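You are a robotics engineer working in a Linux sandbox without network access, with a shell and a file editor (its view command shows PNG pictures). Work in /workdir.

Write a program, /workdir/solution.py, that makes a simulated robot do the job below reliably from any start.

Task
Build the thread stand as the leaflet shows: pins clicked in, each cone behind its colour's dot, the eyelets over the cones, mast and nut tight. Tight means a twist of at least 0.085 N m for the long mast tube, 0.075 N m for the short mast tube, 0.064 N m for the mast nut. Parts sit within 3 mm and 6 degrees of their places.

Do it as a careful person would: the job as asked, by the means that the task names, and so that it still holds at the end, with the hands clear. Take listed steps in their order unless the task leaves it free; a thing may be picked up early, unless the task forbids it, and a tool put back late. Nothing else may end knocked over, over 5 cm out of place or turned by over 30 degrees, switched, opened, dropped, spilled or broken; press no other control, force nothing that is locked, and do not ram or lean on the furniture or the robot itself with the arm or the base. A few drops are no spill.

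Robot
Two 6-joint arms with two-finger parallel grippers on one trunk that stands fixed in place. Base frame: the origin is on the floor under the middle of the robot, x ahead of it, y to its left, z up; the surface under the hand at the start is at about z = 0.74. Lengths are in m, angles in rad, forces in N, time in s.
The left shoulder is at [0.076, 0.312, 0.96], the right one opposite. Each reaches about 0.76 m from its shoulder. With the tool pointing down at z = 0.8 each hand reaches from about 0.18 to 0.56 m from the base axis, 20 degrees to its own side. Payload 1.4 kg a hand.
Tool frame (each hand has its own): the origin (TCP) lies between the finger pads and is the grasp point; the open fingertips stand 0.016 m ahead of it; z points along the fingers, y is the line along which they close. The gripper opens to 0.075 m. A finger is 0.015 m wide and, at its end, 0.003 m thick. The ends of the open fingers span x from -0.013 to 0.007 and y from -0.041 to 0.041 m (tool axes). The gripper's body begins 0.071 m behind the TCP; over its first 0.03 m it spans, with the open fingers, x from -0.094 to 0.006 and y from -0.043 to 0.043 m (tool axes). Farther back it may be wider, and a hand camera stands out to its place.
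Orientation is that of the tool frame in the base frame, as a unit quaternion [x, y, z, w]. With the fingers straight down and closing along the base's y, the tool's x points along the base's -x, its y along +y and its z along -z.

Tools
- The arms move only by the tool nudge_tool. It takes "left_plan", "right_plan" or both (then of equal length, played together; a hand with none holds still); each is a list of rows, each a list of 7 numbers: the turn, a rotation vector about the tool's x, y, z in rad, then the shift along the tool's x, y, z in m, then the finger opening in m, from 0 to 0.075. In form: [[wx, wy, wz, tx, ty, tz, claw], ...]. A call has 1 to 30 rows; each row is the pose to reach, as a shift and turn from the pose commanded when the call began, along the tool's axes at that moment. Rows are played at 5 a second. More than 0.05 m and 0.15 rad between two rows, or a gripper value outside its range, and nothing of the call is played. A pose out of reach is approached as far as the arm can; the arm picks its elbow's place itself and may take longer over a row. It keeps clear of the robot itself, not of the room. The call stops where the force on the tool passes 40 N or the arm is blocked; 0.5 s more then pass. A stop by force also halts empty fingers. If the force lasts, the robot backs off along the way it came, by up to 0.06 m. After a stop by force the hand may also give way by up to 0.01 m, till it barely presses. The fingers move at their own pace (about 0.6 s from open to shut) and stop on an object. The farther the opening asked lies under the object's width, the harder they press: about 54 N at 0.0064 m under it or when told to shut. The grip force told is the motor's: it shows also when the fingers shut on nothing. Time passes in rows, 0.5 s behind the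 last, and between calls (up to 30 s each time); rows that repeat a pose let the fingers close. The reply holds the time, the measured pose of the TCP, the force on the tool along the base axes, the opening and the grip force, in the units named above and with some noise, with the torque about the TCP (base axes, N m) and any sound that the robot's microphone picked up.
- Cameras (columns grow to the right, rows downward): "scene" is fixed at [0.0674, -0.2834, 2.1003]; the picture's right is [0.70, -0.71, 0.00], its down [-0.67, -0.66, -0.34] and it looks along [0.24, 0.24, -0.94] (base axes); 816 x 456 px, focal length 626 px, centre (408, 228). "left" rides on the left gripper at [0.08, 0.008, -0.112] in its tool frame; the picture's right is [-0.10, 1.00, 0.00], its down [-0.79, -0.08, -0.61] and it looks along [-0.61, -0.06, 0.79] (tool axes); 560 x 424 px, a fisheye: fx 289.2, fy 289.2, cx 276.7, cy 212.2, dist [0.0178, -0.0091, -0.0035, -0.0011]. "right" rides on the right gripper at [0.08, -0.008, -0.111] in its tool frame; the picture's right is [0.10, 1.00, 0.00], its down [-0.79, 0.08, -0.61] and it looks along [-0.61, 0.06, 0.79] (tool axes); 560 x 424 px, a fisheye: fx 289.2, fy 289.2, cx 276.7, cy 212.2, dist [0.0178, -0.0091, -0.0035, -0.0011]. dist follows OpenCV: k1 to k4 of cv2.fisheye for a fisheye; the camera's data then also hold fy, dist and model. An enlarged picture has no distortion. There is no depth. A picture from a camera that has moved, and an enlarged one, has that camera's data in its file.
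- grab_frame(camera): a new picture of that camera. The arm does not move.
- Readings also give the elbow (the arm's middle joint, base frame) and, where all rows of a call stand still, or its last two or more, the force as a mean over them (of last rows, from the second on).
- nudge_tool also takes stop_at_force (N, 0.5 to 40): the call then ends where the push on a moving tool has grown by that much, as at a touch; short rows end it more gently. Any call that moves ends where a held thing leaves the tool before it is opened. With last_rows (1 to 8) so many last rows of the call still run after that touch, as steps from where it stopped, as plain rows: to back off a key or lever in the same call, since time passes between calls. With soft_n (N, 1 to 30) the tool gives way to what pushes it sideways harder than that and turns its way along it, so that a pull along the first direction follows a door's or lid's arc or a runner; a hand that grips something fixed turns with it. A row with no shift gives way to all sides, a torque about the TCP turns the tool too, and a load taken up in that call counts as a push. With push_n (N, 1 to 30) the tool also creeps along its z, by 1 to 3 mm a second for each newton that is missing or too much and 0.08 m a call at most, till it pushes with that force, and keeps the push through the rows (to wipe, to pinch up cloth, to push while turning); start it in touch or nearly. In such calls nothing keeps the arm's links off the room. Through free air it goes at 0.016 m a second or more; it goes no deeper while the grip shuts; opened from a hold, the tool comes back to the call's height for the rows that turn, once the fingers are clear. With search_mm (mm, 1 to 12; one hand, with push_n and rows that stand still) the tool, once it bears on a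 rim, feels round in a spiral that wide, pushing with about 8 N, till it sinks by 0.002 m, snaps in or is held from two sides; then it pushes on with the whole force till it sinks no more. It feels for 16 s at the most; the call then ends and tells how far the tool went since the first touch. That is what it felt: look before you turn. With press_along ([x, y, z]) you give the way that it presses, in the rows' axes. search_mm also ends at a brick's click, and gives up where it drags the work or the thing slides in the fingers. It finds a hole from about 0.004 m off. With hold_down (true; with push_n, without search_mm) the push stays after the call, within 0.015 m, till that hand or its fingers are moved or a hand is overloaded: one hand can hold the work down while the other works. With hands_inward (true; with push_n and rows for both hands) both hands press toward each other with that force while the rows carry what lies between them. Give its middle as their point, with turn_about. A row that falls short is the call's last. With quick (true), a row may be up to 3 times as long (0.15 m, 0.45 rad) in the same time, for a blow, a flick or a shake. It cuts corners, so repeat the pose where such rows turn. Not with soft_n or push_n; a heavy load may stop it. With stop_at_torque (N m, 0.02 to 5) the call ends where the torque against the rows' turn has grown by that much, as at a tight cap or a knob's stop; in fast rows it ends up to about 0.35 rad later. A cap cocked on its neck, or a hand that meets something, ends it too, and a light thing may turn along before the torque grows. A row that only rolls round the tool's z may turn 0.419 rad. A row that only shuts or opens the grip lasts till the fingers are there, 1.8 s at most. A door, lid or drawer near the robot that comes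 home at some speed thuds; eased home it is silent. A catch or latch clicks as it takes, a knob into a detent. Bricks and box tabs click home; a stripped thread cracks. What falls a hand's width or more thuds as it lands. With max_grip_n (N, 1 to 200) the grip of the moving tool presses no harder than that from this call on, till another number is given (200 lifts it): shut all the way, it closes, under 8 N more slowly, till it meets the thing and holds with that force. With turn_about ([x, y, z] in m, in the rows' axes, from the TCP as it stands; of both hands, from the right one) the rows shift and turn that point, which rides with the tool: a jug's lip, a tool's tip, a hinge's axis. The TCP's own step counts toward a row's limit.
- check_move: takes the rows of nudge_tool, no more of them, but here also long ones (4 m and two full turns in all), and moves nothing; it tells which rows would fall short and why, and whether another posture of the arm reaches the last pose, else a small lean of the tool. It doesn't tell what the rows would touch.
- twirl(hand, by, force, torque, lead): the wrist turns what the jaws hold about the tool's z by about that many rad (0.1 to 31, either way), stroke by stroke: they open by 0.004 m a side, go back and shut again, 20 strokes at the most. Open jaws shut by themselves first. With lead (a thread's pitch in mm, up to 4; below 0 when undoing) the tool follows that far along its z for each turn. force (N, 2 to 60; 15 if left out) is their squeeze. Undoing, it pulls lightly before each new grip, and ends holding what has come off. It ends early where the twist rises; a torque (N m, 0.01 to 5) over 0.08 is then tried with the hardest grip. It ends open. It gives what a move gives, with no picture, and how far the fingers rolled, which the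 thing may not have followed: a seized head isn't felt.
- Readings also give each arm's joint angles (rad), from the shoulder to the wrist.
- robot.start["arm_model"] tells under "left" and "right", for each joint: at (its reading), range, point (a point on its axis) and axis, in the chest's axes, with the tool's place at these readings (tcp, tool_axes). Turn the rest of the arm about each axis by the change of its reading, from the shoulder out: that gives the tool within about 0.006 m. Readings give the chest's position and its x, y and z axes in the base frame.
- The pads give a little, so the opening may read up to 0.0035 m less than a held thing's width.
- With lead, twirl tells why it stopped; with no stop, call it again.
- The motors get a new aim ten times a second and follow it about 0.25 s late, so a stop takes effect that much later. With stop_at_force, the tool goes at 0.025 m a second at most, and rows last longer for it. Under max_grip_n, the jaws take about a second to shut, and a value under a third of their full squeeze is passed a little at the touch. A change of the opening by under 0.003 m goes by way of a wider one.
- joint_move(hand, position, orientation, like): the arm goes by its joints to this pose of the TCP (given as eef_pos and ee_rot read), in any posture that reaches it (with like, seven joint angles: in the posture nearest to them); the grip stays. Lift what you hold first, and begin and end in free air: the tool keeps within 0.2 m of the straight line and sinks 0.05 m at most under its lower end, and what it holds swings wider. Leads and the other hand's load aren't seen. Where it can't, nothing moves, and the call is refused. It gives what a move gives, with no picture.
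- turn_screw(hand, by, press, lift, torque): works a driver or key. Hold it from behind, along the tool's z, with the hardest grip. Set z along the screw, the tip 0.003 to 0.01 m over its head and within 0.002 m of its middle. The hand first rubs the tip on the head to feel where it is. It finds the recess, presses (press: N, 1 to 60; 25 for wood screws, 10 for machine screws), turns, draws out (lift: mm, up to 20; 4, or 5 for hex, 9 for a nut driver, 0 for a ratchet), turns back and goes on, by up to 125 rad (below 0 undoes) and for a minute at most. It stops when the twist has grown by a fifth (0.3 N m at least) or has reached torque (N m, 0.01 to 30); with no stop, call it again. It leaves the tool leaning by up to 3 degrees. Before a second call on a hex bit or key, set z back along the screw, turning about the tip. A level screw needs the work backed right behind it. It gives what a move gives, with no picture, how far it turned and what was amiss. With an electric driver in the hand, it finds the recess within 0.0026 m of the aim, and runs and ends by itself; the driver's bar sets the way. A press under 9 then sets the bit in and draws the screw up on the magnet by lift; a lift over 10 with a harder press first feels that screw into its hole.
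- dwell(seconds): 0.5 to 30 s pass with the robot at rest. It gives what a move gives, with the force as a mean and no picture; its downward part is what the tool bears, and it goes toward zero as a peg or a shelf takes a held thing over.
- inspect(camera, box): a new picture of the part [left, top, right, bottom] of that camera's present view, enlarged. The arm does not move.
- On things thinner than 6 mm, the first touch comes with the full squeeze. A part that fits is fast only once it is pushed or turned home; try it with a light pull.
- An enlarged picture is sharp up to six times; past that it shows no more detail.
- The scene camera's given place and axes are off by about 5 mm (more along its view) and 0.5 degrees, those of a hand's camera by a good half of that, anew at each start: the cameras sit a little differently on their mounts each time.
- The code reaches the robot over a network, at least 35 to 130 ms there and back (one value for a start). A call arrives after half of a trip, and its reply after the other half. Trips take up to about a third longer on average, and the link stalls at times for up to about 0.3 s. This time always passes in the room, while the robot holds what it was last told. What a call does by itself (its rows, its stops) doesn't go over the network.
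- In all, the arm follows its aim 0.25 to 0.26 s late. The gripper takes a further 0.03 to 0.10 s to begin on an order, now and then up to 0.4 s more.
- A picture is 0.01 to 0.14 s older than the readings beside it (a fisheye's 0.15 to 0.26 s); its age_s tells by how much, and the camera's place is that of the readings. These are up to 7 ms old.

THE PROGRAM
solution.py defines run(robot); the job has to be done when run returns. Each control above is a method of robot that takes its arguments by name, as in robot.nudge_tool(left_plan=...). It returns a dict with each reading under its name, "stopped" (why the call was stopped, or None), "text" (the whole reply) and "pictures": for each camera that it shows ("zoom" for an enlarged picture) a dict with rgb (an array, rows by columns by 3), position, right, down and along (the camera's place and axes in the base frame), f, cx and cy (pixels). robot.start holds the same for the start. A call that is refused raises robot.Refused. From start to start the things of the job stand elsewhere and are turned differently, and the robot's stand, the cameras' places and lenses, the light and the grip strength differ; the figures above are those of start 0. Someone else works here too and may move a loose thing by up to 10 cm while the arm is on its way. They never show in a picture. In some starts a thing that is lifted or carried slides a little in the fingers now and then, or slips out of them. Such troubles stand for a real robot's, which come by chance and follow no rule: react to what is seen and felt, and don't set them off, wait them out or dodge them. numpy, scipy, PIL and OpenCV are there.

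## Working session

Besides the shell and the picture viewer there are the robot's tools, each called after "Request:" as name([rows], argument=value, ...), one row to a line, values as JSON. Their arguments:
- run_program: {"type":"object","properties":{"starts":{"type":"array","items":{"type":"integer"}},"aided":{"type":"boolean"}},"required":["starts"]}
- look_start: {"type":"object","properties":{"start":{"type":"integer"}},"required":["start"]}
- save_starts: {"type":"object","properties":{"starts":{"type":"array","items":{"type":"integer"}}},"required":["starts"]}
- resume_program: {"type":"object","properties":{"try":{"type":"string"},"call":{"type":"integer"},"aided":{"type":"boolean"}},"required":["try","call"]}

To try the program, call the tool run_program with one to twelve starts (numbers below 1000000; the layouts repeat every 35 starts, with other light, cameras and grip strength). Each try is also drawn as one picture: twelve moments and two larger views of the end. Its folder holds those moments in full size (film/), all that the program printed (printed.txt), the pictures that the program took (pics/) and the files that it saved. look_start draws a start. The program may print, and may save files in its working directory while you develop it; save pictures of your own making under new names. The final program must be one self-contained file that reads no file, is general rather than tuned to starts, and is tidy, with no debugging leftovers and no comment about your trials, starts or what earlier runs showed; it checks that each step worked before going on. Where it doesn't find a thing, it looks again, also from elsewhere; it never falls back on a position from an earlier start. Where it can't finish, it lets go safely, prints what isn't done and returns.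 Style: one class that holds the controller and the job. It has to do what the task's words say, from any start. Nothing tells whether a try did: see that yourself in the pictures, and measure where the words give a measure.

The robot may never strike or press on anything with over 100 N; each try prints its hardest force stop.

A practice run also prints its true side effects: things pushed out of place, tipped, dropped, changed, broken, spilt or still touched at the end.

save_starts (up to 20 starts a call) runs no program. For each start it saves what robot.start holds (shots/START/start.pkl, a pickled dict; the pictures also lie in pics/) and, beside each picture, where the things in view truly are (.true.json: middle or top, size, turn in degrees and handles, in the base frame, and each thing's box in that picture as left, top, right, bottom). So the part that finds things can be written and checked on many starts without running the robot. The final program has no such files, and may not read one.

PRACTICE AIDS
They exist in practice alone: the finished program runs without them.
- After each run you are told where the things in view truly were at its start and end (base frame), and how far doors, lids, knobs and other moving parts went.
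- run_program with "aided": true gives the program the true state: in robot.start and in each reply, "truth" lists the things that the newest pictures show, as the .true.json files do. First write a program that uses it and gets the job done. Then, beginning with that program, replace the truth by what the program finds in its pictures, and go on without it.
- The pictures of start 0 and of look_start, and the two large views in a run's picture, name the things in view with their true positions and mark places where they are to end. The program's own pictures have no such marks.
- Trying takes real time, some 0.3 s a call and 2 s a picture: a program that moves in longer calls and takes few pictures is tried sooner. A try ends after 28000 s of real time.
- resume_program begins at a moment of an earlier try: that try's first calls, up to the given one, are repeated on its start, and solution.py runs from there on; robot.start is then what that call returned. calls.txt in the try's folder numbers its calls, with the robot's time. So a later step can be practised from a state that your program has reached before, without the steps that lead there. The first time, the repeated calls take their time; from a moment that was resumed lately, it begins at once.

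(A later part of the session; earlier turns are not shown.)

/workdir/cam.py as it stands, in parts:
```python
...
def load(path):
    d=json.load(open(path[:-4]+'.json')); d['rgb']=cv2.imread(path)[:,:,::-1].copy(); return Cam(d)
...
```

```bash
cd /workdir; for n in 495 497 499; do echo == $n; awk '/cand/{c=$0; next} /closer/{ if ($0 ~ / 0\.(2[5-9]|[3-9])[0-9]* TRUE/ && $0 !~ /-0\.[0-9]+ TRUE/) {print $0} else n++; next} /PECK/{p++; next} {if(n) print "   ("n" dismissed)"; if(p) print "   ("p" pecks)"; n=0;p=0; print}' /tmp/o_033_start$n.txt | grep -v shut | cut -c1-130; done
```

```text
== 495
long tube t 127.7 call 71 right lean 45 1.2 [] 
  pick right at [  45.  -180.   -18.5] axis [-0.  0.  1.] fit [ 3.4 -4.   0.2] 0.52 98
DROP (8, 5) call 82
    closer ['left'] 3 [ 41.  -30.5  62.4] 0 0.57 TRUE [-1.   1.5  0.6] tilt 0 yaw -90
long tube t 180.1 call 107 right lean 45 1.2 [] 
  pick right at [ 40.4 -30.8  -1.1] axis [0.01 0.   1.  ] fit [ 1.1  1.4 -0. ] 0.66 146
  tighten right 18 [-0.3 -0.4 -2.2] 0.63 TRUE [-2.   0.   4.5] tilt 0 yaw -135
DONE long tube
short tube t 354.5 call 195 right lean 45 1.1 [] 
  pick right at [  45. -250.  -18.] axis [ 0. -0.  1.] fit [ 3.4 -2.6  1. ] 0.56 117
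DROP (12, 4) call 206
    closer ['right'] 3 [155.7 -88.1  21.5] 2 0.26 TRUE [ -91.7 -109.9   12.5] tilt 0 yaw -87
    closer ['right'] 3 [  65.6 -199.1   32.6] 1 0.61 TRUE [-1.6  1.1  1.4] tilt 0 yaw -87
   (15 dismissed)
short tube t 739.8 call 450 right lean 45 1.2 [] 
  pick right at [  64.7 -199.   -19.4] axis [ 0.02 -0.    1.  ] fit [ 3.  -1.2 -0.2] 0.59 117
  tighten left 18 [ 1.  -2.7 -1.4] 0.7 TRUE [-1.3 -0.7  4. ] tilt 0 yaw -124
DONE short tube
arm t 922.6 call 541 left lean 45 1.9 [] 
  pick left at [-97.   0. -10.] axis [0. 0. 1.] fit [-1.2 -0.6  0.6] 0.69 194
DROP (12, 6) call 552
    closer ['left'] 3 [-121.8    3.6   -0.9] 0 0.72 TRUE [-0.2 -0.6 -2.1] tilt 0 yaw -90
arm t 1045.3 call 611 left lean 45 1.7 [] 
  pick left at [-100.8    3.5   -7.9] axis [0.   0.01 1.  ] fit [-1.3 -0.3 -1.8] 0.67 195
   (7 pecks)
   WIGGLE
DONE arm
nut t 1160.8 call 710 left lean 45 3.3 [] 
  pick left at [ 75. 280. -18.] axis [ 0. -0.  1.] fit [ 2.3 -1.8  0.2] 0.5 38
DROP (18, 4) call 721
    closer ['left'] 3 [ 81.1 289.8  -8.5] 21 0.46 TRUE [-2.1  1.2  0.5] tilt 26 yaw -86
nut t 1294.2 call 784 left lean 38 2.5 [] 
  pick left at [ 80.4 287.4 -14.7] axis [0.11 0.35 0.93] fit [-0.4  0.3 -0.1] 0.47 27
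  tighten left 18 [ 2.9 -1.1 -0.8] 0.52 TRUE [-1.6 -0.8  6. ] tilt 0 yaw 106
   !! call 903 left hand out of reach, approached as far as the arm can: row 7 (row 7: joint 4 at its end (1 is at the shoulder); 
DONE nut
== 497
long tube t 133.7 call 71 right lean 45 1.2 [] 
  pick right at [  45.  -180.   -18.5] axis [-0.  0.  1.] fit [ 3.  -1.8  1.2] 0.55 98
DROP (6, 5) call 82
    closer ['left'] 3 [ 54.9 -75.5   9.4] 89 0.60 TRUE [-0.9 -0.5 -0.4] tilt 90 yaw -179
long tube t 191.9 call 107 right lean 67 3.1 [] 
  pick right at [ 53.6 -12.    8.5] axis [ 0.02 -1.    0.  ] fit [ 1.4 -2.5  2.3] 0.68 145
   WIGGLE
  tighten right 18 [0.4 1.1 0.3] 0.54 TRUE [-1.   0.   4.5] tilt 0 yaw -58
DONE long tube
short tube t 389.5 call 200 right lean 45 1.1 [] 
  pick right at [  45. -250.  -18.] axis [ 0. -0.  1.] fit [2.9 0.5 0.4] 0.51 117
DROP (11, 5) call 211
    closer ['right'] 3 [  68.2 -168.1   33.9] 0 0.49 TRUE [-2.2  0.1  0.1] tilt 0 yaw -86
   (4 dismissed)
short tube t 559.4 call 304 right lean 45 1.2 [] 
  pick right at [  68.  -168.1  -18.1] axis [0. 0. 1.] fit [0.9 0.  0.3] 0.46 117
  tighten right 18 [ 0.6  0.3 -0.4] 0.6 TRUE [-1.  -1.2  4. ] tilt 0 yaw -129
DONE short tube
arm t 744.6 call 389 left lean 52 2.2 [] 
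  pick left at [-97.   0. -10.] axis [0. 0. 1.] fit [ 1.5 -2.1  0.9] 0.7 171
DROP (13, 2) call 400
    closer ['left'] 3 [-103.5   -9.    -1.3] 1 0.76 TRUE [-0.5  1.  -1.7] tilt 0 yaw -90
arm t 806.1 call 425 left lean 38 2.1 [] 
  pick left at [-82.7  -9.   -8.9] axis [0.03 0.   1.  ] fit [ 0.9 -2.  -1.9] 0.69 228
DONE arm
nut t 853.2 call 461 left lean 45 3.4 [] 
  pick left at [ 75. 280. -18.] axis [ 0. -0.  1.] fit [ 0.   0.4 -1.1] 0.48 39
DROP (18, 6) call 472
    closer ['left'] 3 [ 83.2 240.7 -11.7] 3 0.44 TRUE [ 0.8 -0.7  0.7] tilt 0 yaw -81
nut t 992.9 call 537 left lean 0 5.5 [array([-35., 415., -29.])] 
  pick left at [ 83.2 240.7 -18. ] axis [ 0. -0.  1.] fit [3.2 1.8 0.2] 0.42 24
nut t 1028.1 call 560 left lean 45 2.7 [] 
  pick left at [-34.5 414.6 -29. ] axis [-0.    0.01  1.  ] fit [-1.  -0.5 -1.3] 0.69 38
  tighten right 16 [ 1.4 -0.   1. ] 0.63 TRUE [-0.6 -1.1  6. ] tilt 0 yaw -37
DONE nut
== 499
long tube t 117.8 call 66 right lean 45 1.2 [] 
  pick right at [  45.  -180.   -18.5] axis [ 0. -0.  1.] fit [ 0.8 -1.7  0.4] 0.54 104
DROP (8, 2) call 77
    closer ['right'] 3 [  47.  -179.3   44.8] 0 0.55 TRUE [-1.  -0.7  0.2] tilt 0 yaw -94
   (3 dismissed)
long tube t 279.8 call 167 right lean 45 1.2 [] 
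  pick right at [  46.4 -179.2  -18.7] axis [ 0.01 -0.    1.  ] fit [ 0.9 -1.3  0.7] 0.52 102
  tighten left 18 [ 1.6  1.  -0.1] 0.63 TRUE [-2.   0.   4.5] tilt 0 yaw -162
DONE long tube
short tube t 473.5 call 261 right lean 52 1.3 [] 
  pick right at [  45. -250.  -18.] axis [-0.  0.  1.] fit [ 1.3 -0.4 -0.1] 0.56 117
DROP (11, 6) call 272
    closer ['left'] 3 [ 25.  -39.7  52.7] 0 0.55 TRUE [-2.   0.7 -0.7] tilt 0 yaw -114
short tube t 539.4 call 302 right lean 52 1.6 [] 
  pick right at [ 24.5 -39.7   0.7] axis [ 0.01 -0.    1.  ] fit [-2.3 -0.8 -1.7] 0.6 117
  tighten left 16 [ 0.2  0.8 -0.1] 0.7 TRUE [-3.1  1.2  4. ] tilt 0 yaw -143
DONE short tube
arm t 747.5 call 399 left lean 52 2.0 [] 
  pick left at [-97.   0. -10.] axis [0. 0. 1.] fit [ 1.1 -2.4  0. ] 0.63 176
DROP (14, 5) call 410
    closer ['left'] 3 [-113.     5.3   -1.7] 1 0.73 TRUE [-1.   0.7 -1.3] tilt 0 yaw -88
arm t 876.3 call 471 left lean 52 2.0 [] 
  pick left at [-92.2   6.2  -9.2] axis [ 0.03 -0.    1.  ] fit [ 0.9 -1.3 -0.4] 0.65 178
DONE arm
nut t 923.1 call 507 left lean 52 4.7 [] 
  pick left at [ 75. 280. -18.] axis [ 0. -0.  1.] fit [ 0.9  1.3 -0.9] 0.54 39
DROP (18, 4) call 519
    closer ['left'] 3 [ 62.  317.  -10.5] 7 0.50 TRUE [-1.  -1.  -0.5] tilt 0 yaw -90
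nut t 1059.1 call 583 left lean 45 3.4 [] 
  pick left at [ 62.4 317.8 -16.8] axis [-0.05 -0.12  0.99] fit [ 0.1 -0.8 -2.2] 0.39 38
  tighten left 14 [2.  1.8 0.2] 0.59 TRUE [-1.5  1.3  6. ] tilt 0 yaw -96
DONE nut
```

```bash
cd /workdir; awk '/pin t 742.7/{f=1} f{print; if(++n>42) exit}' runs/033_start492/out.txt | cut -c1-170; echo; awk '/pin t 742.7/{f=1} /pin t 1170/{exit} f' runs/033_start492/out.txt | grep -E "hover|held|second|marks" | cut -c1-200
```

```text
pin t 742.7 call 514 right lean 45 4.8 [] 
  pick right at [ 42.4 179.7 -14.8] axis [-0.01 -0.92  0.39] fit [-0.1 -0.3 -1.2] 0.52 45
  shut 6.3 57.8 [ 0.   0.5 -0.8] trim [ 2.4  1.  -1.2] TRUE [0.3 1.2 1. ] tilt 67 yaw -65
  hover 1.29 0.0 heading 145
   feed 31.0 [-0.8  0.4 28.9] [ 0.8 -0.4] [1.6, 2.1, -0.3] [3.2 0.5 0.7]
   feed 29.0 [-0.5  0.4 27.8] [ 0.7 -0.5] [2.0, 2.2, 0.0] [3.4 0.2 1.3]
   feed 27.0 [ 0.3  0.9 27.5] [ 0.6 -0.6] [0.4, 0.4, 0.3] [ 3.3 -0.3  1. ]
   marks right [] 
   held 1 ([2.0, 1.9, -0.2], [-1.1, -0.9], 0.74, 9) TRUE [-1.3 -2.5 -3.8] tilt 2 yaw -37
   feed 24.0 [ 2.3 -0.5 26.7] [-0.1 -0.3] [-2.1, -1.6, -0.1] [ 1.9  0.  -0.4]
   feed 21.0 [ 0.1 -1.6 22.1] [ 0.1 -0.1] [0.5, 0.9, -0.1] [ 1.8  1.  -0.9]
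   feed 18.0 [ 0.4 -0.4 19.6] [0.1 0. ] [-1.2, -2.7, 0.5] [ 1.6  1.2 -1.7]
   marks right [] 
   second look None
   feed 16.0 [ 0.  -0.1 16.5] [ 0.1 -0. ] [0.2, 0.7, -0.3] [ 1.6  1.3 -1.7]
   feed 14.0 [ 0.1 -0.3 14.2] [0.1 0.1] [0.4, -0.3, 1.4] [ 1.5  1.4 -1.7]
   feed 12.0 [ 0.4 -0.3 13.9] [0.  0.2] [-2.5, -2.2, 1.8] [ 1.4  1.6 -1.7]
   feed 10.0 [ 0.6 -0.9 13.5] [-0.2  0.5] [-1.6, -1.6, 3.6] [ 1.1  2.1 -1.7]
   feed 8.0 [ 1.4 -1.6 13.1] [-0.7  1.1] [-2.3, -2.5, 4.0] [ 1.1  2.1 -1.7]
   PECK
   feed 19.0 [ 0.1 -0.5 15.3] [0.1 0.5] [0.4, 0.2, -1.4] [ 1.5  1.4 -1.7]
   feed 16.0 [-0.4 -0.5 14.7] [-0.1  0.2] [-0.6, -1.3, 0.3] [ 1.8  1.8 -1.7]
   feed 14.0 [ 0.7  0.9 15.7] [-0.2 -0. ] [-1.5, -2.0, 0.5] [ 1.4  1.3 -1.7]
   feed 12.0 [ 1.2  0.6 13.7] [-0.2 -0. ] [0.7, 0.9, 2.2] [ 0.8  1.  -1.7]
   feed 10.0 [ 1.   0.9 13.3] [-0.3  0. ] [-1.3, 0.7, 3.4] [ 0.3  0.6 -1.7]
   feed 8.0 [ 1.1  0.4 13. ] [-0.5  0.2] [-1.1, 1.4, 5.5] [ 0.3  0.6 -1.7]
   PECK
   feed 19.0 [ 0.8 -0.6 16.5] [-0.1  0.2] [-0.6, 0.2, -1.6] [ 1.4  1.3 -1.7]
   feed 16.0 [ 2.   0.6 17.2] [-0.3  0.1] [-1.5, -2.0, 0.0] [ 0.2  0.9 -1.7]
   feed 14.0 [ 0.4 -0.7 14.9] [-0.1  0.3] [1.0, 1.1, 0.6] [-0.1  1.3 -1.7]
   feed 12.0 [ 0.  -0.5 13.7] [-0.1  0.3] [-1.7, -2.1, 1.8] [-0.1  1.6 -1.7]
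   feed 10.0 [-0.  -0.7 13.4] [-0.   0.4] [-2.0, -2.0, 2.8] [-0.1  1.9 -1.7]
   feed 8.0 [ 0.6 -1.6 13.1] [-0.6  0.9] [-0.7, 0.0, 4.9] [-0.1  1.9 -1.7]
   PECK
   feed 19.0 [-0.2 -1.2 15.9] [-0.1  0.3] [0.7, 1.3, -1.4] [-0.1  1.3 -1.7]
   feed 16.0 [ 0.1 -1.  14.6] [0.1 0.4] [0.7, 1.8, 0.4] [-0.2  1.9 -1.7]
   feed 14.0 [ 0.5 -0.3 14. ] [-0.2  0.3] [-1.3, -1.7, -0.4] [-0.5  2.1 -1.7]
   feed 12.0 [ 0.1 -0.5 13.6] [-0.3  0.5] [-0.3, -0.4, 3.2] [-0.6  2.3 -1.7]
   feed 10.0 [ 0.1 -0.4 13.6] [-0.4  0.6] [0.0, -0.2, 3.2] [-0.6  2.5 -1.7]
   feed 8.0 [ 0.5 -0.6 13.2] [-0.7  0.8] [0.0, -2.1, 3.4] [-0.6  2.5 -1.7]
   PECK
   feed 19.0 [-1.5 -0.5 16.2] [0.1 0.5] [0.5, 0.9, -0.6] [-0.5  2.1 -1.7]
   feed 16.0 [-1.7 -0.1 14.9] [0.1 0.5] [1.5, 3.3, 1.1] [ 0.5  2.1 -1.7]

  hover 1.29 0.0 heading 145
   marks right [] 
   held 1 ([2.0, 1.9, -0.2], [-1.1, -0.9], 0.74, 9) TRUE [-1.3 -2.5 -3.8] tilt 2 yaw -37
   marks right [] 
   second look None
  hover 1.31 0.0 heading 145
   marks right [] 
   held 1 ([0.9, -3.2, 3.5], [-0.6, 2.5], 0.69, 11) TRUE [-1.4 -2.1 -6.7] tilt 2 yaw -37
   marks right [] 
   second look None
  hover 1.28 0.0 heading 140
   marks right [] 
   held 1 ([-0.5, 0.2, 0.6], [0.4, 0.1], 0.67, 11) TRUE [-2.1 -1.3 -7.5] tilt 1 yaw -42
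   marks right [] 
   second look None
  hover 1.27 0.0 heading 140
   marks right [] 
   held 1 ([-1.5, 0.8, 0.7], [0.8, -0.8], 0.66, 10) TRUE [-1.5 -0.5 -7.7] tilt 2 yaw -46
   marks right [] 
   second look None
```

```bash
cd /workdir; cat > /tmp/l.py <<'E'
import pickle,sys,numpy as np
sys.path.insert(0,'/workdir')
import dev
L=pickle.load(open(f'/workdir/runs/{sys.argv[1]}/log.pkl','rb'))
side=sys.argv[2]
for k in range(int(sys.argv[3]),int(sys.argv[4])+1):
    n,a,r=L['log'][k-1]
    if side+'_eef_pos' in r:
        p=a.get(side+'_plan')
        print(k,n,len(p) if p else '',np.round(np.array(p[-1][3:])*1000,1) if p else '',np.round(np.array(r[side+'_eef_pos'])*1000,1),r[side+'_force'],r[side+'_finger_gap'],r[side+'_finger_force'],(r.get('stopped') or '')[:40])
E
python /tmp/l.py 033_start493 left 459 474; echo; python /tmp/l.py 033_start493 left 866 879;  echo; python /tmp/l.py 033_start493 left 170 183; echo; python /tmp/l.py 033_start498 right 1141 1154; sed -n '/^def settled/,/^def /p' src/*.py; sed -n '/^def gripper/,/^def /p' src/c_shapes.py | head -50
```

```text
460 nudge_tool 12 [-65.6 -19.5 258.8  18. ] [383.7 372.6 800.2] [-0.4, -0.3, 0.9] 0.0178 0.1 
462 nudge_tool 2 [-6.5 -1.4 10.4 18. ] [386.3 374.6 787.2] [-0.7, -0.9, 0.2] 0.0178 0.0 
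463 nudge_tool 2 [ 0.5 -0.6  8.8 18. ] [386.1 369.6 780.5] [-0.5, 0.4, 0.6] 0.0178 0.0 
464 nudge_tool 2 [-0.1 -0.8  9.3 18. ] [386.2 363.9 773.2] [0.4, 0.4, 0.2] 0.0178 0.0 
465 nudge_tool 2 [-0.8 -0.7  9.2 18. ] [387.2 360.1 764.7] [0.4, -0.4, 0.5] 0.0178 0.0 
466 nudge_tool 2 [ 0.  -0.1  9.  18. ] [387.2 355.6 757.9] [-0.4, 1.5, 2.5] 0.0179 0.7 
467 nudge_tool 2 [-0.1 -0.1  6.6 18. ] [387.1 354.4 756.5] [-0.4, 12.0, 14.5] 0.0179 0.2 
468 nudge_tool 2 [-0.3 -0.1  3.6 18. ] [387.5 354.1 755.8] [-2.6, 12.9, 18.5] 0.0181 0.7 
469 nudge_tool 2 [-0.2  0.2  3.  18. ] [386.3 352.9 755.2] [-4.0, 15.3, 20.4] 0.0181 0.7 
470 nudge_tool 3 [0. 0. 0. 0.] [384.3 350.8 757.9] [-1.4, -1.1, 1.5] 0.0102 0.1 stopped in row 1 (left hand): the force 
471 nudge_tool 4 [ 19.2   0.6 -29.3   0. ] [384.2 350.5 790.4] [0.7, 0.6, -1.0] 0.007 56.9 
472 nudge_tool 21 [ 311.5 -126.9   34.9    0. ] [509.8  68.2 924.3] [3.8, -0.9, -0.3] 0.007 57.4 
473 nudge_tool 7 [48.6 -0.5 68.6  0. ] [509.7  30.8 853.7] [-1.2, 0.2, 2.1] 0.007 57.3 
474 nudge_tool 2 [-2.3 -2.5 -2.7  0. ] [508.2  31.5 854.5] [2.4, -0.3, 0.2] 0.007 57.0 

866 nudge_tool 12 [-66.3 -21.2 257.9  18. ] [386.7 374.1 802.8] [-0.8, -1.1, 0.5] 0.0184 0.0 
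868 nudge_tool 2 [-4.3 -0.2 10.7 18. ] [390.4 374.3 789.8] [-1.5, -1.2, 1.1] 0.0184 0.0 
869 nudge_tool 2 [ 1.3  1.6  9.9 18. ] [386.5 368.2 782.3] [-0.3, 1.2, 0.3] 0.0184 0.2 
870 nudge_tool 2 [ 0.2 -1.1  9.5 18. ] [387.6 363.2 774.9] [1.0, 1.0, 1.2] 0.0184 0.0 
871 nudge_tool 2 [-0.1 -0.2  9.6 18. ] [388.6 358.8 766.7] [-0.5, -0.1, 0.4] 0.0184 0.2 
872 nudge_tool 2 [ 0.2  0.5  9.4 18. ] [387.7 354.1 759.1] [0.4, -0.4, 1.1] 0.0184 0.1 
873 nudge_tool 2 [ 0.1  0.   6.5 18. ] [387.4 353.3 756.8] [0.1, 8.0, 11.4] 0.0184 0.0 
874 nudge_tool 2 [ 0.5 -0.2  3.  18. ] [387.5 352.3 756.4] [-1.1, 13.5, 15.5] 0.0182 0.7 
875 nudge_tool 2 [ 0.1 -0.1  2.4 18. ] [386.5 351.8 755.5] [-1.0, 12.5, 18.3] 0.0182 1.1 
876 nudge_tool 3 [0. 0. 0. 0.] [385.4 350.6 758. ] [-2.3, -0.5, 1.6] 0.0127 0.0 stopped in row 1 (left hand): the force 
877 nudge_tool 4 [ 18.3   0.2 -29.9   0. ] [384.7 350.6 789.2] [1.0, 0.1, -1.3] 0.0069 57.1 
878 nudge_tool 21 [ 313.5 -136.8   23.     0. ] [507.8  64.5 926.5] [1.0, -0.5, -1.4] 0.0069 56.9 
879 nudge_tool 7 [50.2 -2.6 67.1  0. ] [505.2  26.6 854.9] [-0.3, -0.4, 0.5] 0.0069 56.9 

170 nudge_tool 20 [-154.1 -343.1  244.4   18. ] [534.1  75.4 834. ] [-0.2, -0.5, 1.2] 0.0178 0.1 
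172 nudge_tool 2 [ 0.4 -0.6 10.5 18. ] [537.   76.4 822.6] [-2.7, 2.6, -0.6] 0.0178 0.0 
173 nudge_tool 2 [-1.2 -0.4  9.3 18. ] [539.6  74.6 813.7] [-3.4, 1.7, 0.3] 0.0178 0.0 
174 nudge_tool 2 [ 0.   0.1  9.1 18. ] [542.6  74.5 805.5] [-2.7, 1.2, 0.1] 0.0178 0.2 
175 nudge_tool 2 [ 0.1  0.1  9.3 18. ] [545.9  73.9 796.9] [-2.9, 1.8, -0.7] 0.0178 0.0 
176 nudge_tool 2 [ 0.5  0.1  9.1 18. ] [548.5  74.3 787.6] [-3.4, 1.8, 0.0] 0.0178 0.0 
177 nudge_tool 2 [ 0.2  0.6  5.7 18. ] [550.9  74.8 782.8] [-1.7, 2.1, 1.0] 0.0178 0.0 
178 nudge_tool 3 [ 0. -0. -0.  0.] [551.4  73.9 782.9] [-2.5, 0.5, 2.8] 0.0067 57.1 
179 nudge_tool 4 [  0.4  11.5 -33.1   0. ] [551.6  74.9 814.4] [0.1, 0.3, -0.7] 0.0067 57.2 
180 nudge_tool 26 [ 203.4 -129.7  -34.5    0. ] [412.4 274.5 802.9] [1.0, 0.0, -0.2] 0.0067 57.3 
181 nudge_tool 4 [-9.3 29.  15.6  0. ] [390.2 295.  786.3] [2.0, 0.6, -0.7] 0.0067 57.2 
182 nudge_tool 2 [-0.8 -0.4  8.3  0. ] [390.8 295.9 781. ] [-0.7, -0.7, 0.9] 0.0067 56.6 
183 nudge_tool 2 [-0.5 -0.1  9.3  0. ] [390.5 295.7 771.6] [0.2, 0.1, 1.1] 0.0067 57.3 

1141 nudge_tool 13 [-118.5  124.5  272.6   23. ] [ 462.  -284.1  797.2] [-1.7, 0.7, 0.7] 0.0234 0.0 
1143 nudge_tool 2 [-2.1  4.6  8.4 23. ] [ 460.2 -272.9  794.2] [2.3, -1.2, 0.3] 0.0234 0.0 
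1144 nudge_tool 2 [ 0.6 -0.1  7.9 23. ] [ 460.1 -267.4  789.2] [1.1, -0.6, 0.4] 0.0234 0.1 
1145 nudge_tool 2 [ 0.6 -0.4  8.9 23. ] [ 460.6 -261.5  783.3] [0.2, -0.1, 0.6] 0.0234 0.0 
1146 nudge_tool 2 [ 0.5 -0.1  9.4 23. ] [ 460.3 -255.2  776.9] [0.7, -0.2, 0.5] 0.0234 0.0 
1147 nudge_tool 2 [ 0.1 -0.4  9.4 23. ] [ 461.1 -248.   771.9] [0.1, -0.9, 3.9] 0.0233 0.1 
1148 nudge_tool 2 [ 1.  -0.4  6.6 23. ] [ 461.8 -239.6  771.2] [0.2, -0.5, 6.1] 0.0232 0.1 
1149 nudge_tool 2 [ 4.2 -1.8  0.  23. ] [ 461.3 -239.   770.5] [-1.3, 1.0, 7.0] 0.0231 0.2 
1150 nudge_tool 2 [ 3.9 -2.1 -0.6 23. ] [ 461.7 -239.9  770.2] [-2.4, 1.2, 9.8] 0.0231 0.0 
1151 nudge_tool 3 [-0. -0. -0.  0.] [ 462.5 -241.   769. ] [-1.0, 0.5, 8.6] 0.0123 57.9 
1152 nudge_tool 4 [-23.3  11.9 -23.2   0. ] [ 457.6 -248.3  791.1] [-0.6, -0.4, -1.0] 0.0123 57.8 
1153 nudge_tool 8 [ 160.1   10.8 -143.4    0. ] [ 369.8 -447.5  780.9] [0.7, -0.6, -1.2] 0.0123 57.8 
1154 nudge_tool 2 [3.1 1.2 6.9 0. ] [ 371.9 -444.9  775.6] [-0.1, 0.0, 0.8] 0.0123 58.3 
def settled(shape, frame):
    """A measured pose of a part, brought to rest on the ground; upright where a stubby one leans only a little on level ground."""
    if hasattr(shape, 'hull'):
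        level = np.ptp(ground_at(carry(frame, shape.hull))) == 0
        rest = resting(shape, carry(frame, shape.middle), UP if level and frame[2, 2] > 0.97 else frame[:3, 2])
        if not level:
            return shifted(frame, UP * np.clip(rest[2, 3] - frame[2, 3], -0.003, 0.003))
    else:
        rest = lying(shape, frame) if hasattr(shape, 'shaft') and abs(frame[2, 2]) < 0.5 else frame
        if np.abs(carry(rest - frame, np.outer([0, shape.height], UP))).max() > 0.004:
            return frame
    return pointed(frame, rest[:3, 3], rest[:3, 2])


def improve(shape, score, place, axis, spread, lean, put=resting):
def gripper_at(gap_mm):
    pieces = [(piece + [0, gap_mm / 2, 0]) * [1, sign, 1] for piece in FINGER for sign in (1, -1)] + BODY
    return Record(solids=np.array([faces_of(piece) for piece in pieces]), corners=np.vstack(pieces) / 1000)


def gripper(gap):
```

```bash
cd /workdir; awk '/pin t 719.9/{f=1} /pin t 1010/{exit} f' runs/033_start493/out.txt | grep -E "hover|held|second|marks|press|heard|!!" | cut -c1-200; echo;  awk '/pin t 1241.2/{f=1} /pin t 1684/{exit} f' runs/033_start493/out.txt | grep -E "hover|held|second|marks|press|heard|!!" | cut -c1-200;  awk '/pin t 1241.2/{f=1} f{print; if(++n>30) exit}' runs/033_start493/out.txt | cut -c1-170
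```

```text
   !! call 470 t 734.7 stopped in row 1 (left hand): the force on the tool passed its limit at 40 N (the readings are from after the stop); the commanded pose is now the measured one
  hover 0.54 0.0 heading -79
   marks left [1] [[0.6, 0.5, -0.0]]
   marks right [0, 1] [[1.0, 1.4, -0.0], [0.4, 0.9, -0.0]]
   held 2 ([-1.6, -2.6, 0.5], [-0.2, 1.4], 0.31, 167) TRUE [ -2.8   3.2 -12.1] tilt 4 yaw -91
   marks left [1] [[-0.2, 3.7, -0.0]]
   second look [-0.8  3.2]
  hover 0.53 0.0 heading -84
   marks left [0, 1] [[0.7, -1.8, -0.0], [0.7, -2.7, -0.0]]
   marks right [4, 0, 1] [[-3.8, -0.0, 0.0], [-2.9, 0.2, -0.0], [-3.1, 0.8, -0.0]]
   held 2 ([0.0, 2.4, -0.9], [-0.1, 1.5], 0.49, 155) TRUE [ -1.7   4.1 -10.1] tilt 3 yaw -95
   marks left [0, 1] [[0.2, 1.2, 0.0], [0.2, 1.8, -0.0]]
   second look [-0.5  3. ]
  hover 0.53 0.0 heading -89
   marks left [0, 1] [[0.5, -1.2, -0.0], [0.1, -1.5, -0.0]]
   marks right [4, 0, 1] [[0.1, 0.1, 0.0], [0.7, 0.5, -0.0], [0.2, 0.3, -0.0]]
   held 2 ([-1.2, -4.7, -0.7], [0.5, 2.0], 0.53, 152) TRUE [ 0.1  9.3 -8.6] tilt 9 yaw -100
   marks left [0, 1] [[1.2, 0.2, -0.0], [0.9, 0.3, -0.0]]
   second look [0.6 1.4]
   press 6.0 2 [-0.2  2.   3.7] [ 0.1 -0.8] [-1.7, 1.0, 4.4]
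   press 2.7 3 [-0.3  0.6  2.5] [-0.  -0.6] [-0.2, 0.9, 8.2]
   press 1.5 4 [ 0.1 -0.   1.5] [-0.  -0.4] [-1.8, 1.0, 8.2]
   press 0.5 6.5 [ 1.1 -1.  -1.2] [-0.3 -0.1] [-1.1, -0.1, 10.7]
   press -2.2 7.5 [ 1.1 -3.9 -3. ] [-0.5  0.2] [0.9, -2.1, 10.7]
   press -4.0 8.5 [ 0.6 -4.5 -4.9] [-0.5  0.2] [-1.6, -2.2, 14.0]
   press -5.9 9.5 [ 0.2 -6.3 -7. ] [-0.4  0.6] [-0.5, -4.3, 12.4]
  hover 0.55 0.0 heading -89
   marks left [0, 1] [[1.1, -1.0, -0.0], [0.7, -1.4, 0.0]]
   marks right [4, 0, 1] [[2.8, -1.1, 0.0], [3.2, -0.5, -0.0], [2.2, -1.0, -0.0]]
   held 2 ([-3.9, -3.3, -1.5], [2.4, 1.6], 0.5, 160) TRUE [ 0.4 28.9  0.8] tilt 39 yaw -102
   marks left [0, 1] [[1.0, -1.0, -0.0], [0.5, -1.1, -0.0]]
   second look [-0.1 -0. ]
   press 6.0 2 [-2.4  4.7  1.5] [ 0.7 -1.7] [-0.5, -0.8, 0.8]
   press 0.5 3 [-5.6  7.6 -7.7] [ 1.3 -2.3] [0.1, 0.9, 1.4]

   !! call 876 t 1255.7 stopped in row 1 (left hand): the force on the tool passed its limit at 40 N (the readings are from after the stop); the commanded pose is now the measured one
  hover 0.53 0.0 heading -80
   marks left [4, 1] [[2.6, 0.3, 0.0], [2.6, -0.5, -0.0]]
   marks right [0, 1] [[1.6, 0.5, -0.0], [0.7, 0.2, -0.0]]
   held 2 ([-2.5, -0.9, 2.1], [0.5, 3.4], 0.42, 153) TRUE [-1.2 -1.  -9.9] tilt 4 yaw 153
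  hover 0.55 0.0 heading -90
   marks left [0, 1] [[1.6, -0.1, -0.0], [1.1, -0.2, -0.0]]
   marks right [4, 0, 1] [[0.7, 0.3, 0.0], [1.2, 0.6, -0.0], [0.5, 0.3, -0.0]]
   held 2 ([2.9, 1.6, -0.1], [0.0, -0.8], 0.53, 151) TRUE [-2.4 -1.1 -9.7] tilt 1 yaw 143
   marks left [0, 1] [[1.2, -0.3, -0.0], [0.7, -0.3, -0.0]]
   second look [-0.4 -0.2]
  hover 0.54 0.0 heading -90
   marks left [4, 0, 1] [[1.8, 1.1, 0.0], [2.1, 1.1, -0.0], [1.9, 1.1, -0.0]]
   marks right [0, 1] [[1.7, -0.2, -0.0], [0.7, -0.5, -0.0]]
   held 2 ([-0.3, 1.2, 3.3], [-0.5, -2.5], 0.56, 147) TRUE [ -2.8  -0.7 -13.8] tilt 2 yaw 143
   marks left [0, 1] [[1.9, 1.5, 0.0], [1.7, 1.9, 0.0]]
   second look [0.2 0.4]
  hover 0.58 0.0 heading -85
   marks left [0, 1] [[1.0, -0.9, -0.0], [0.7, -1.1, -0.0]]
   marks right [0, 1] [[0.7, 0.4, -0.0], [0.0, 0.3, -0.0]]
   held 2 ([-0.6, 0.5, 0.4], [0.2, -0.7], 0.55, 144) TRUE [ -0.9  -0.3 -12.5] tilt 1 yaw 149
   marks left [0, 1] [[1.4, 1.1, 0.0], [1.2, 1.7, 0.0]]
   second look [0.4 1.9]
  hover 0.6 0.0 heading -85
   marks left [0, 1] [[1.5, -0.3, -0.0], [1.3, 0.0, -0.0]]
   marks right [0, 1] [[-0.8, -0.7, -0.0], [-1.0, -0.3, -0.0]]
   held 2 ([0.8, 2.4, -0.2], [0.3, -1.4], 0.56, 143) TRUE [ -2.   -1.1 -13.3] tilt 2 yaw 151
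   marks left [0, 1] [[1.5, 0.7, 0.0], [1.3, 1.3, 0.0]]
   second look [-0.   0.9]
pin t 1241.2 call 865 left lean 66 4.1 [] 
  pick left at [-114.2  353.2  -20.8] axis [ 0.01  1.   -0.04] fit [-1.2 -0.3  4.6] 0.65 108
   !! call 876 t 1255.7 stopped in row 1 (left hand): the force on the tool passed its limit at 40 N (the readings are from after the stop); the commanded pose is now the
  shut 12.7 0.0 [-2.1  0.1  4.4] trim [ 1.5 -7.5 -3.7] TRUE [-3.2 -4.9 -0.8] tilt 92 yaw 1
  hover 0.53 0.0 heading -80
   feed 31.0 [ 1.3 -4.4 21.6] [ 0.5 -1. ] [2.7, -0.9, -0.6] [ 0.1 -2.7  3.5]
   feed 29.0 [ 1.5 -2.2 23.9] [ 0.3 -0.9] [1.8, -0.1, -0.5] [-0.8 -1.4  6. ]
   feed 27.0 [ 0.2 -0.5 24.4] [ 0.3 -1. ] [1.9, -1.1, -1.4] [-1.  -1.2  7.3]
   marks left [4, 1] [[2.6, 0.3, 0.0], [2.6, -0.5, -0.0]]
   marks right [0, 1] [[1.6, 0.5, -0.0], [0.7, 0.2, -0.0]]
   held 2 ([-2.5, -0.9, 2.1], [0.5, 3.4], 0.42, 153) TRUE [-1.2 -1.  -9.9] tilt 4 yaw 153
  hover 0.55 0.0 heading -90
   feed 31.0 [-0.3  0.2 31.7] [ 0.2 -0.8] [-3.0, -0.2, 0.6] [-0.7 -1.3  6.7]
   feed 29.0 [-0.2  0.5 29.3] [ 0.5 -0.9] [-2.8, 0.9, -0.2] [-0.5 -1.7  6.5]
   feed 27.0 [-0.5  0.7 28.3] [ 0.6 -0.9] [0.0, 1.5, 1.1] [-0.2 -2.1  5.9]
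   marks left [0, 1] [[1.6, -0.1, -0.0], [1.1, -0.2, -0.0]]
   marks right [4, 0, 1] [[0.7, 0.3, 0.0], [1.2, 0.6, -0.0], [0.5, 0.3, -0.0]]
   held 2 ([2.9, 1.6, -0.1], [0.0, -0.8], 0.53, 151) TRUE [-2.4 -1.1 -9.7] tilt 1 yaw 143
   feed 24.0 [ 1.3 -0.6 23.6] [-0.3 -0.7] [-1.0, -0.2, 0.7] [-1.  -1.7  6.1]
   feed 21.0 [ 0.4  0.  21.8] [-0.2 -0.8] [0.6, 0.0, 0.5] [-1.3 -1.8  5.7]
   feed 18.0 [-0.4 -0.3 18.6] [-0.1 -0.7] [0.1, 0.8, 1.3] [-1.  -1.6  5.4]
   marks left [0, 1] [[1.2, -0.3, -0.0], [0.7, -0.3, -0.0]]
   second look [-0.4 -0.2]
   feed 16.0 [-0.3 -0.5 17.3] [-0.1 -0.5] [-0.6, 1.8, 2.6] [-0.8 -1.3  5.4]
   feed 14.0 [-0.6 -0.1 16.3] [-0.1 -0.5] [-0.6, 1.4, 3.3] [-0.4 -1.3  5.4]
   feed 12.0 [-0.3 -0.6 14.4] [-0.  -0.2] [-1.8, 2.6, 3.7] [-0.3 -1.   5.4]
   feed 10.0 [-0.7 -0.6 13.8] [ 0.1 -0.2] [0.0, 1.8, 5.4] [ 0.  -0.7  5.4]
   feed 8.0 [-0.6 -1.3 13.3] [0.1 0.1] [-1.9, 3.0, 6.3] [ 0.  -0.7  5.4]
   PECK
   feed 19.0 [ 0.2 -1.  15.3] [-0.2 -0.3] [2.3, -2.2, -3.1] [-0.4 -1.3  5.4]
   feed 16.0 [-1.1 -0.  15.1] [ 0.2 -0.5] [-1.8, -0.1, -0.3] [ 0.2 -1.3  5.4]
```

```bash
cd /workdir; sed -n '/^def outline/,$p' src/c_shapes.py | head -150; cat an.py | head -70
```

```text
def outline(shape, frame, view, screens):
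    """A shape's outline where the view shows it: points, pixels, and the outward direction there."""
    eye = carry(inverse(frame), view.pose[:3, 3])
    sight = eye - shape.points
    keep = np.flatnonzero(((sight * shape.faces[0]).sum(axis=1) > 0) != ((sight * shape.faces[1]).sum(axis=1) > 0))
    own = blocked(shape.solids, eye, shape.points[keep], 0.0003, 3.0)
    own[np.arange(len(keep)), shape.piece[keep]] = False
    keep = keep[~own.any(axis=1)]
    points = carry(frame, shape.points[keep])
    pixels = project(view, points)
    along = project(view, points + 0.001 * shape.along[keep] @ frame[:3, :3].T) - pixels
    outward = project(view, points + 0.001 * (shape.faces[0] + shape.faces[1])[keep] @ frame[:3, :3].T) - pixels
    normals = unit(along[:, ::-1] * [1, -1])
    normals *= np.sign((normals * outward).sum(axis=1, keepdims=True))
    scale = view.f / np.linalg.norm(sight[keep], axis=1)
    weights = np.minimum(np.linalg.norm(along, axis=1) * shape.lengths[keep] * 1000 / np.maximum(3, 0.002 * scale), 1)
    shown = in_picture(view, pixels, 6) & ((points - view.pose[:3, 3]) @ view.pose[:3, 2] > 0.02)
    if hasattr(view, 'free'):
        shown &= sample(view.free, pixels[None])[0] > 0.99
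    if len(screens) and shown.any():
        shown[shown] = ~blocked(screens, view.pose[:3, 3], points[shown], 0.0012, 0.985).any(axis=1)
    return Record(points=points[shown], pixels=pixels[shown], normals=normals[shown], weights=weights[shown], scale=scale[shown])


def edge_strength(view, pixels, normals, reach, shade):
    """How much of an edge lies at each half pixel along the normals, from 0 to 1.
    With shade 1 only edges that grow brighter or greener outward count, as round something grey on the board."""
    offsets = np.arange(-2 * reach - 2, 2 * reach + 3) / 2
    line = pixels[:, None] + normals[:, None] * offsets[:, None]
    side = normals[:, None, ::-1] * [1, -1]
    strip = np.log(sum(sample(view.rgb, line + k * side) for k in (-1, 0, 1)) / 3 + 25)
    slope = gaussian_filter1d(strip, 1.6 if view.bend is not None else 2.4, axis=1, order=1, mode='nearest')[:, 2:-2] * 2
    size = np.sqrt((slope ** 2).mean(axis=2) + 3 * slope.var(axis=2))
    if shade:
        greener = 4 * np.maximum(slope @ [-0.5, 1, -0.5], 0)
        size = np.hypot(size, greener) * (slope.mean(axis=2) + greener > 0)
    ridge = np.maximum(size - gaussian_filter1d(size, 3, axis=1, mode='nearest'), 0)
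    return ridge / (0.008 + cv2.dilate(ridge, np.ones((1, 9), np.uint8))) * np.tanh(size / (0.12 if shade else 0.05)) ** 0.5


def best_shift(strength, slopes, weights, search):
    """The parameters (in units of their spreads) that lay most outline points on edges.
    slopes tells by how many pixels each of them moves each point along its normal."""
    rows, half = np.arange(len(strength)), strength.shape[1] // 2
    offsets = (np.arange(strength.shape[1]) - half) / 2
    count, starts = slopes.shape[1], np.zeros((1, slopes.shape[1]))
    if search:
        spread = np.linalg.norm(slopes, axis=1).mean()
        wide = cv2.dilate(strength, np.ones((1, 2 * int(1 + spread / 4) + 1), np.uint8))
        tries = np.random.default_rng(0).normal(size=(3000, count)) * np.linspace(0.2, 1.3, 3000)[:, None]
        cells = np.clip(np.rint(2 * tries @ slopes.T).astype(int) + half, 0, 2 * half)
        order = np.argsort(0.5 * (tries ** 2).sum(axis=1) - wide[rows, cells] @ weights)
        for shift in tries[order[:60]]:
            if len(starts) < 7 and np.abs((starts - shift) @ slopes.T).mean(axis=1).min() > 1 + spread / 6:
                starts = np.vstack([starts, shift])
    best = None
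    for shift in starts:
        for width in (3, 2, 1.5, 1, 1, 0.8, 0.8) if search else (1.5, 1, 1, 0.8, 0.8, 0.8):
            due = slopes @ shift
            pull = strength * np.exp(-0.5 * ((offsets - due[:, None]) / width) ** 2)
            mass = pull.sum(axis=1) + 1e-9
            trust = weights * mass / (mass + 0.7)
            grip = slopes.T @ (slopes * trust[:, None]) / width ** 2 + np.eye(count)
            target = due + 1.4 * (pull @ offsets / mass - due)
            shift = np.linalg.solve(grip, slopes.T @ (trust * target) / width ** 2)
        hits = (strength * (np.abs(offsets - (slopes @ shift)[:, None]) < 0.8)).max(axis=1)
        score = hits @ weights - 0.5 * shift @ shift
        if best is None or score > best.score:
            best = Record(shift=shift, score=score, share=hits @ weights / weights.sum(), grip=grip)
    return best


def fit_outline(shape, frame, sights, moves):
    moves = np.array(moves, float)
    best = Record(frame=frame, share=0.0, seen=0.0, score=0.0)
    for search in (True, False):
        middle, parts = carry(frame, shape.middle), []
        for view, screens in sights:
            line = outline(shape, frame, view, screens)
            if line.weights.sum() > 3:
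                moved = line.points + 0.01 * (moves[:, None, :3] + np.cross(moves[:, None, 3:], line.points - middle))
                line.slopes = (100 * (project(view, moved) - line.pixels) * line.normals).sum(axis=2).T
                parts.append((view, line))
        if not parts:
            return best
        slopes = np.vstack([np.c_[line.slopes, np.outer(line.scale * (0.0005 if shape.shade else 0.0002), np.eye(len(parts))[k])]
                            for k, (_, line) in enumerate(parts)])
        reach = int(np.clip(2.5 * np.linalg.norm(slopes, axis=1).max(), 6, 70)) if search else 6
        strength = np.vstack([edge_strength(view, line.pixels, line.normals, reach, shape.shade) for view, line in parts])
        weights = np.concatenate([line.weights for _, line in parts])
        best = best_shift(strength, slopes, weights, search)
        step = best.shift[:len(moves)] @ moves
        frame = pose(middle + step[:3], spin(step[3:])) @ pose(-middle) @ frame
        best.frame, best.seen = frame, weights.sum()
    return best


def fit_shape(shape, frame, sights, moves):
    """Fits a shape's pose to views. sights holds (view, solids that may hide it); moves holds the ways
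    the pose may be off, each a shift and a turn about the shape's middle of a likely size.
    Gives the pose, the share of the outline that lies on edges, and how much outline was seen."""
    if not hasattr(shape, 'finned'):
        return fit_outline(shape, frame, sights, moves)
    fit = max((fit_outline(shape, frame @ pose(turn=about(2, angle)), sights, [*moves, [0, 0, 0, *0.06 * frame[:3, 2]]])
               for angle in np.arange(5) * 9 * DEG), key=lambda one: one.score)
    fit.frame = pointed(frame, fit.frame[:3, 3], fit.frame[:3, 2])
    return fit


def fit_either(shape, frame, sights, usual, wide):
    """Fits a shape's pose within the usual moves, unless it fits clearly better within wider ones."""
    fits = [fit_shape(shape, frame, sights, moves) for moves in (usual, wide)]
    return fits[int(fits[1].share > fits[0].share + 0.1)]


def redirected(view, seen, due):
    """A view turned a little, so that what it shows at one point comes to lie at another."""
    eye = view.pose[:3, 3]
    return Record(**{**vars(view), 'pose': pose(eye, spin(np.cross(unit(seen - eye), unit(due - eye))) @ view.pose[:3, :3])})


def fit_views(shape, frame, sights, moves):
    """Fits a shape's pose to views that need not quite agree: they are first turned to meet at its middle."""
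    fits, middle = [fit_shape(shape, frame, [sight], moves) for sight in sights], carry(frame, shape.middle)
    if len(fits) < 2:
        return fits[0] if fits else Record(frame=frame, share=0.0, seen=0.0)
    seen = np.array([carry(fit.frame, shape.middle) for fit in fits])
    ways = unit(seen - [view.pose[:3, 3] for view, _ in sights])
    grips = np.array([(np.eye(3) - np.outer(way, way)) * fit.share ** 3 for way, fit in zip(ways, fits)])
    step = np.linalg.solve(grips.sum(axis=0) + 0.005 * np.eye(3), np.einsum('nij,nj->i', grips, seen - middle))
    sights = [(redirected(view, point, middle + step), screens) for (view, screens), point in zip(sights, seen)]
    return fit_shape(shape, shifted(frame, step), sights, np.array(moves) * [0.3, 0.3, 0.3, 1, 1, 1])


def slides(*sizes):
    return [[*np.eye(3)[k] * size, 0, 0, 0] for k, size in enumerate(sizes) if size]


def tilts(*sizes):
    return [[0, 0, 0, *np.eye(3)[k] * size] for k, size in enumerate(sizes) if size]
import sys; sys.path.insert(0,'/workdir')
from dev import *
from tile import tile
np.set_printoptions(precision=3,suppress=True,linewidth=200)
def loadrun(run,recal=False):
    D=pickle.load(open(f'/workdir/runs/{run}/log.pkl','rb'))
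    b=ThreadStandBuilder(Record(start=D['start']))
    for s in SIDES: b.arms[s].__dict__.update(D['arms'][s])
    V=[]; b.base=D.get('base')
    import glob
    fs=sorted([f for f in glob.glob(f'/workdir/runs/{run}/pics/*.png') if not f.split('/')[-1].startswith('000')],key=lambda f:int(f.split('/')[-1].split('_')[0]))
    for k,d in enumerate(D['views']):
        v=Record(**d); V.append(v)
        if 'rgb' not in d:
            v.file=fs[k]; v.rgb=cv2.imread(fs[k])[:,:,::-1].copy()
            if v.whole: b.reply=v.reply; v.past_hand=v.free=b.free_mask(v.side)
        v.whole=hasattr(v,'free') or d.get('whole',False); v.maps={}; v.reach=getattr(v,"reach",0.5); v.pose0=v.pose; b.place_view(v)
    if recal:
        import re
        for a in b.arms.values(): a.eye=a.mount; a.eye_shifts=[]; a.sightings=[]; a.fit=np.r_[a.fit[:9],np.zeros(9)]; a.masks.clear()
        for v in V[:recal if recal>1 else 24]:
            if not v.whole: break
            b.learn_from(v)
        for v in V:
            b.place_view(v)
            if v.whole and hasattr(v,'reply'): b.reply=v.reply; v.free=b.free_mask(v.side)*unhidden(v,v.pose,b.trunk(v.side))
    b.reply=[r for n,a,r in D['log'] if 'left_eef_pos' in r][-1]; b.saved=D['parts']
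    return b,V,D['log']
def bgr(a): return np.clip(a,0,255).astype(np.uint8)[:,:,::-1].copy()
def overlay(v,items,gain=0.8,scale=1):
    im=bgr(255*(v.rgb/255)**gain)
    if scale!=1: im=cv2.resize(im,None,fx=scale,fy=scale,interpolation=cv2.INTER_CUBIC)
    for kind,F in items:
        ln=outline(SHAPES[kind],F,v,[])
        for q in ln.pixels: cv2.circle(im,tuple(np.rint(((q+.5)*scale-.5)*16).astype(int)),10,(0,0,255),-1,cv2.LINE_AA,4)
    return im
def crop(v,items,centre,half=0.04,out=200):
    c=project(v,centre); h=half*v.f/np.linalg.norm(centre-v.pose[:3,3]); k=out/(2*h)
    M=np.array([[k,0,out/2-k*c[0]],[0,k,out/2-k*c[1]]]); im=bgr(cv2.warpAffine(255*(v.rgb/255)**0.7,M,(out,out),flags=cv2.INTER_CUBIC))
    for kind,F in items:
        for q in outline(SHAPES[kind],F,v,[]).pixels: cv2.circle(im,tuple(np.rint((M@[*q,1])*16).astype(int)),10,(0,0,255),-1,cv2.LINE_AA,4)
    return im
def sideview(v,origin,ex,ey,xr,yr,res,grid=0.01,gain=1):
    xs=np.arange(xr[0],xr[1],res); ys=np.arange(yr[1],yr[0],-res)
    P=np.array(origin)+xs[None,:,None]*np.array(ex)+ys[:,None,None]*np.array(ey)
    im=bgr(255*(np.maximum(sample(v.rgb,project(v,P)),0)/255)**(1/gain))
    ov=im.copy()
    for k in range(int(np.ceil(xr[0]/grid)),int(xr[1]/grid)+1):
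        x=int(round((k*grid-xr[0])/res)); cv2.line(ov,(x,0),(x,len(ys)),(0,255,255) if k else (0,0,255),1); cv2.putText(im,'%d'%round(k*grid*1000),(x+1,10),0,0.33,(255,0,255),1);cv2.putText(ov,'%d'%round(k*grid*1000),(x+1,10),0,0.33,(255,0,255),1)
    for k in range(int(np.ceil(yr[0]/grid)),int(yr[1]/grid)+1):
        y=int(round((yr[1]-k*grid)/res)); cv2.line(ov,(0,y),(len(xs),y),(0,255,255) if k else (0,0,255),1); cv2.putText(im,'%d'%round(k*grid*1000),(1,y-1),0,0.33,(255,0,255),1);cv2.putText(ov,'%d'%round(k*grid*1000),(1,y-1),0,0.33,(255,0,255),1)
    return cv2.addWeighted(im,0.7,ov,0.3,0)

def truth_of(run):
    import fake
    T,O=fake.layout(int(run.split('start')[1])%35); out=[]
    for t in T:
        if t['name'] in KIND:
            k=KIND[t['name']]; c=np.array(t['centre'])-O; col=None
            if k=='cone': col=[['green','red'],['blue','yellow']][int(c[0]>-0.098)][int(c[1]<-0.222)]
            out.append(Record(kind=k,centre=c,tilt=t['tilt'],yaw=t['yaw'],colour=col))
    return out

def restore(b,v):
    b.parts=v.state['parts']; b.stud=b.parts[0]; b.plate=v.state['plate']; b.reply=v.reply; b.searching=False
    for k,a in b.arms.items(): a.held=b.parts[v.state['held'][k][0]] if v.state['held'][k] else None; a.aim=b.read(k)
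```

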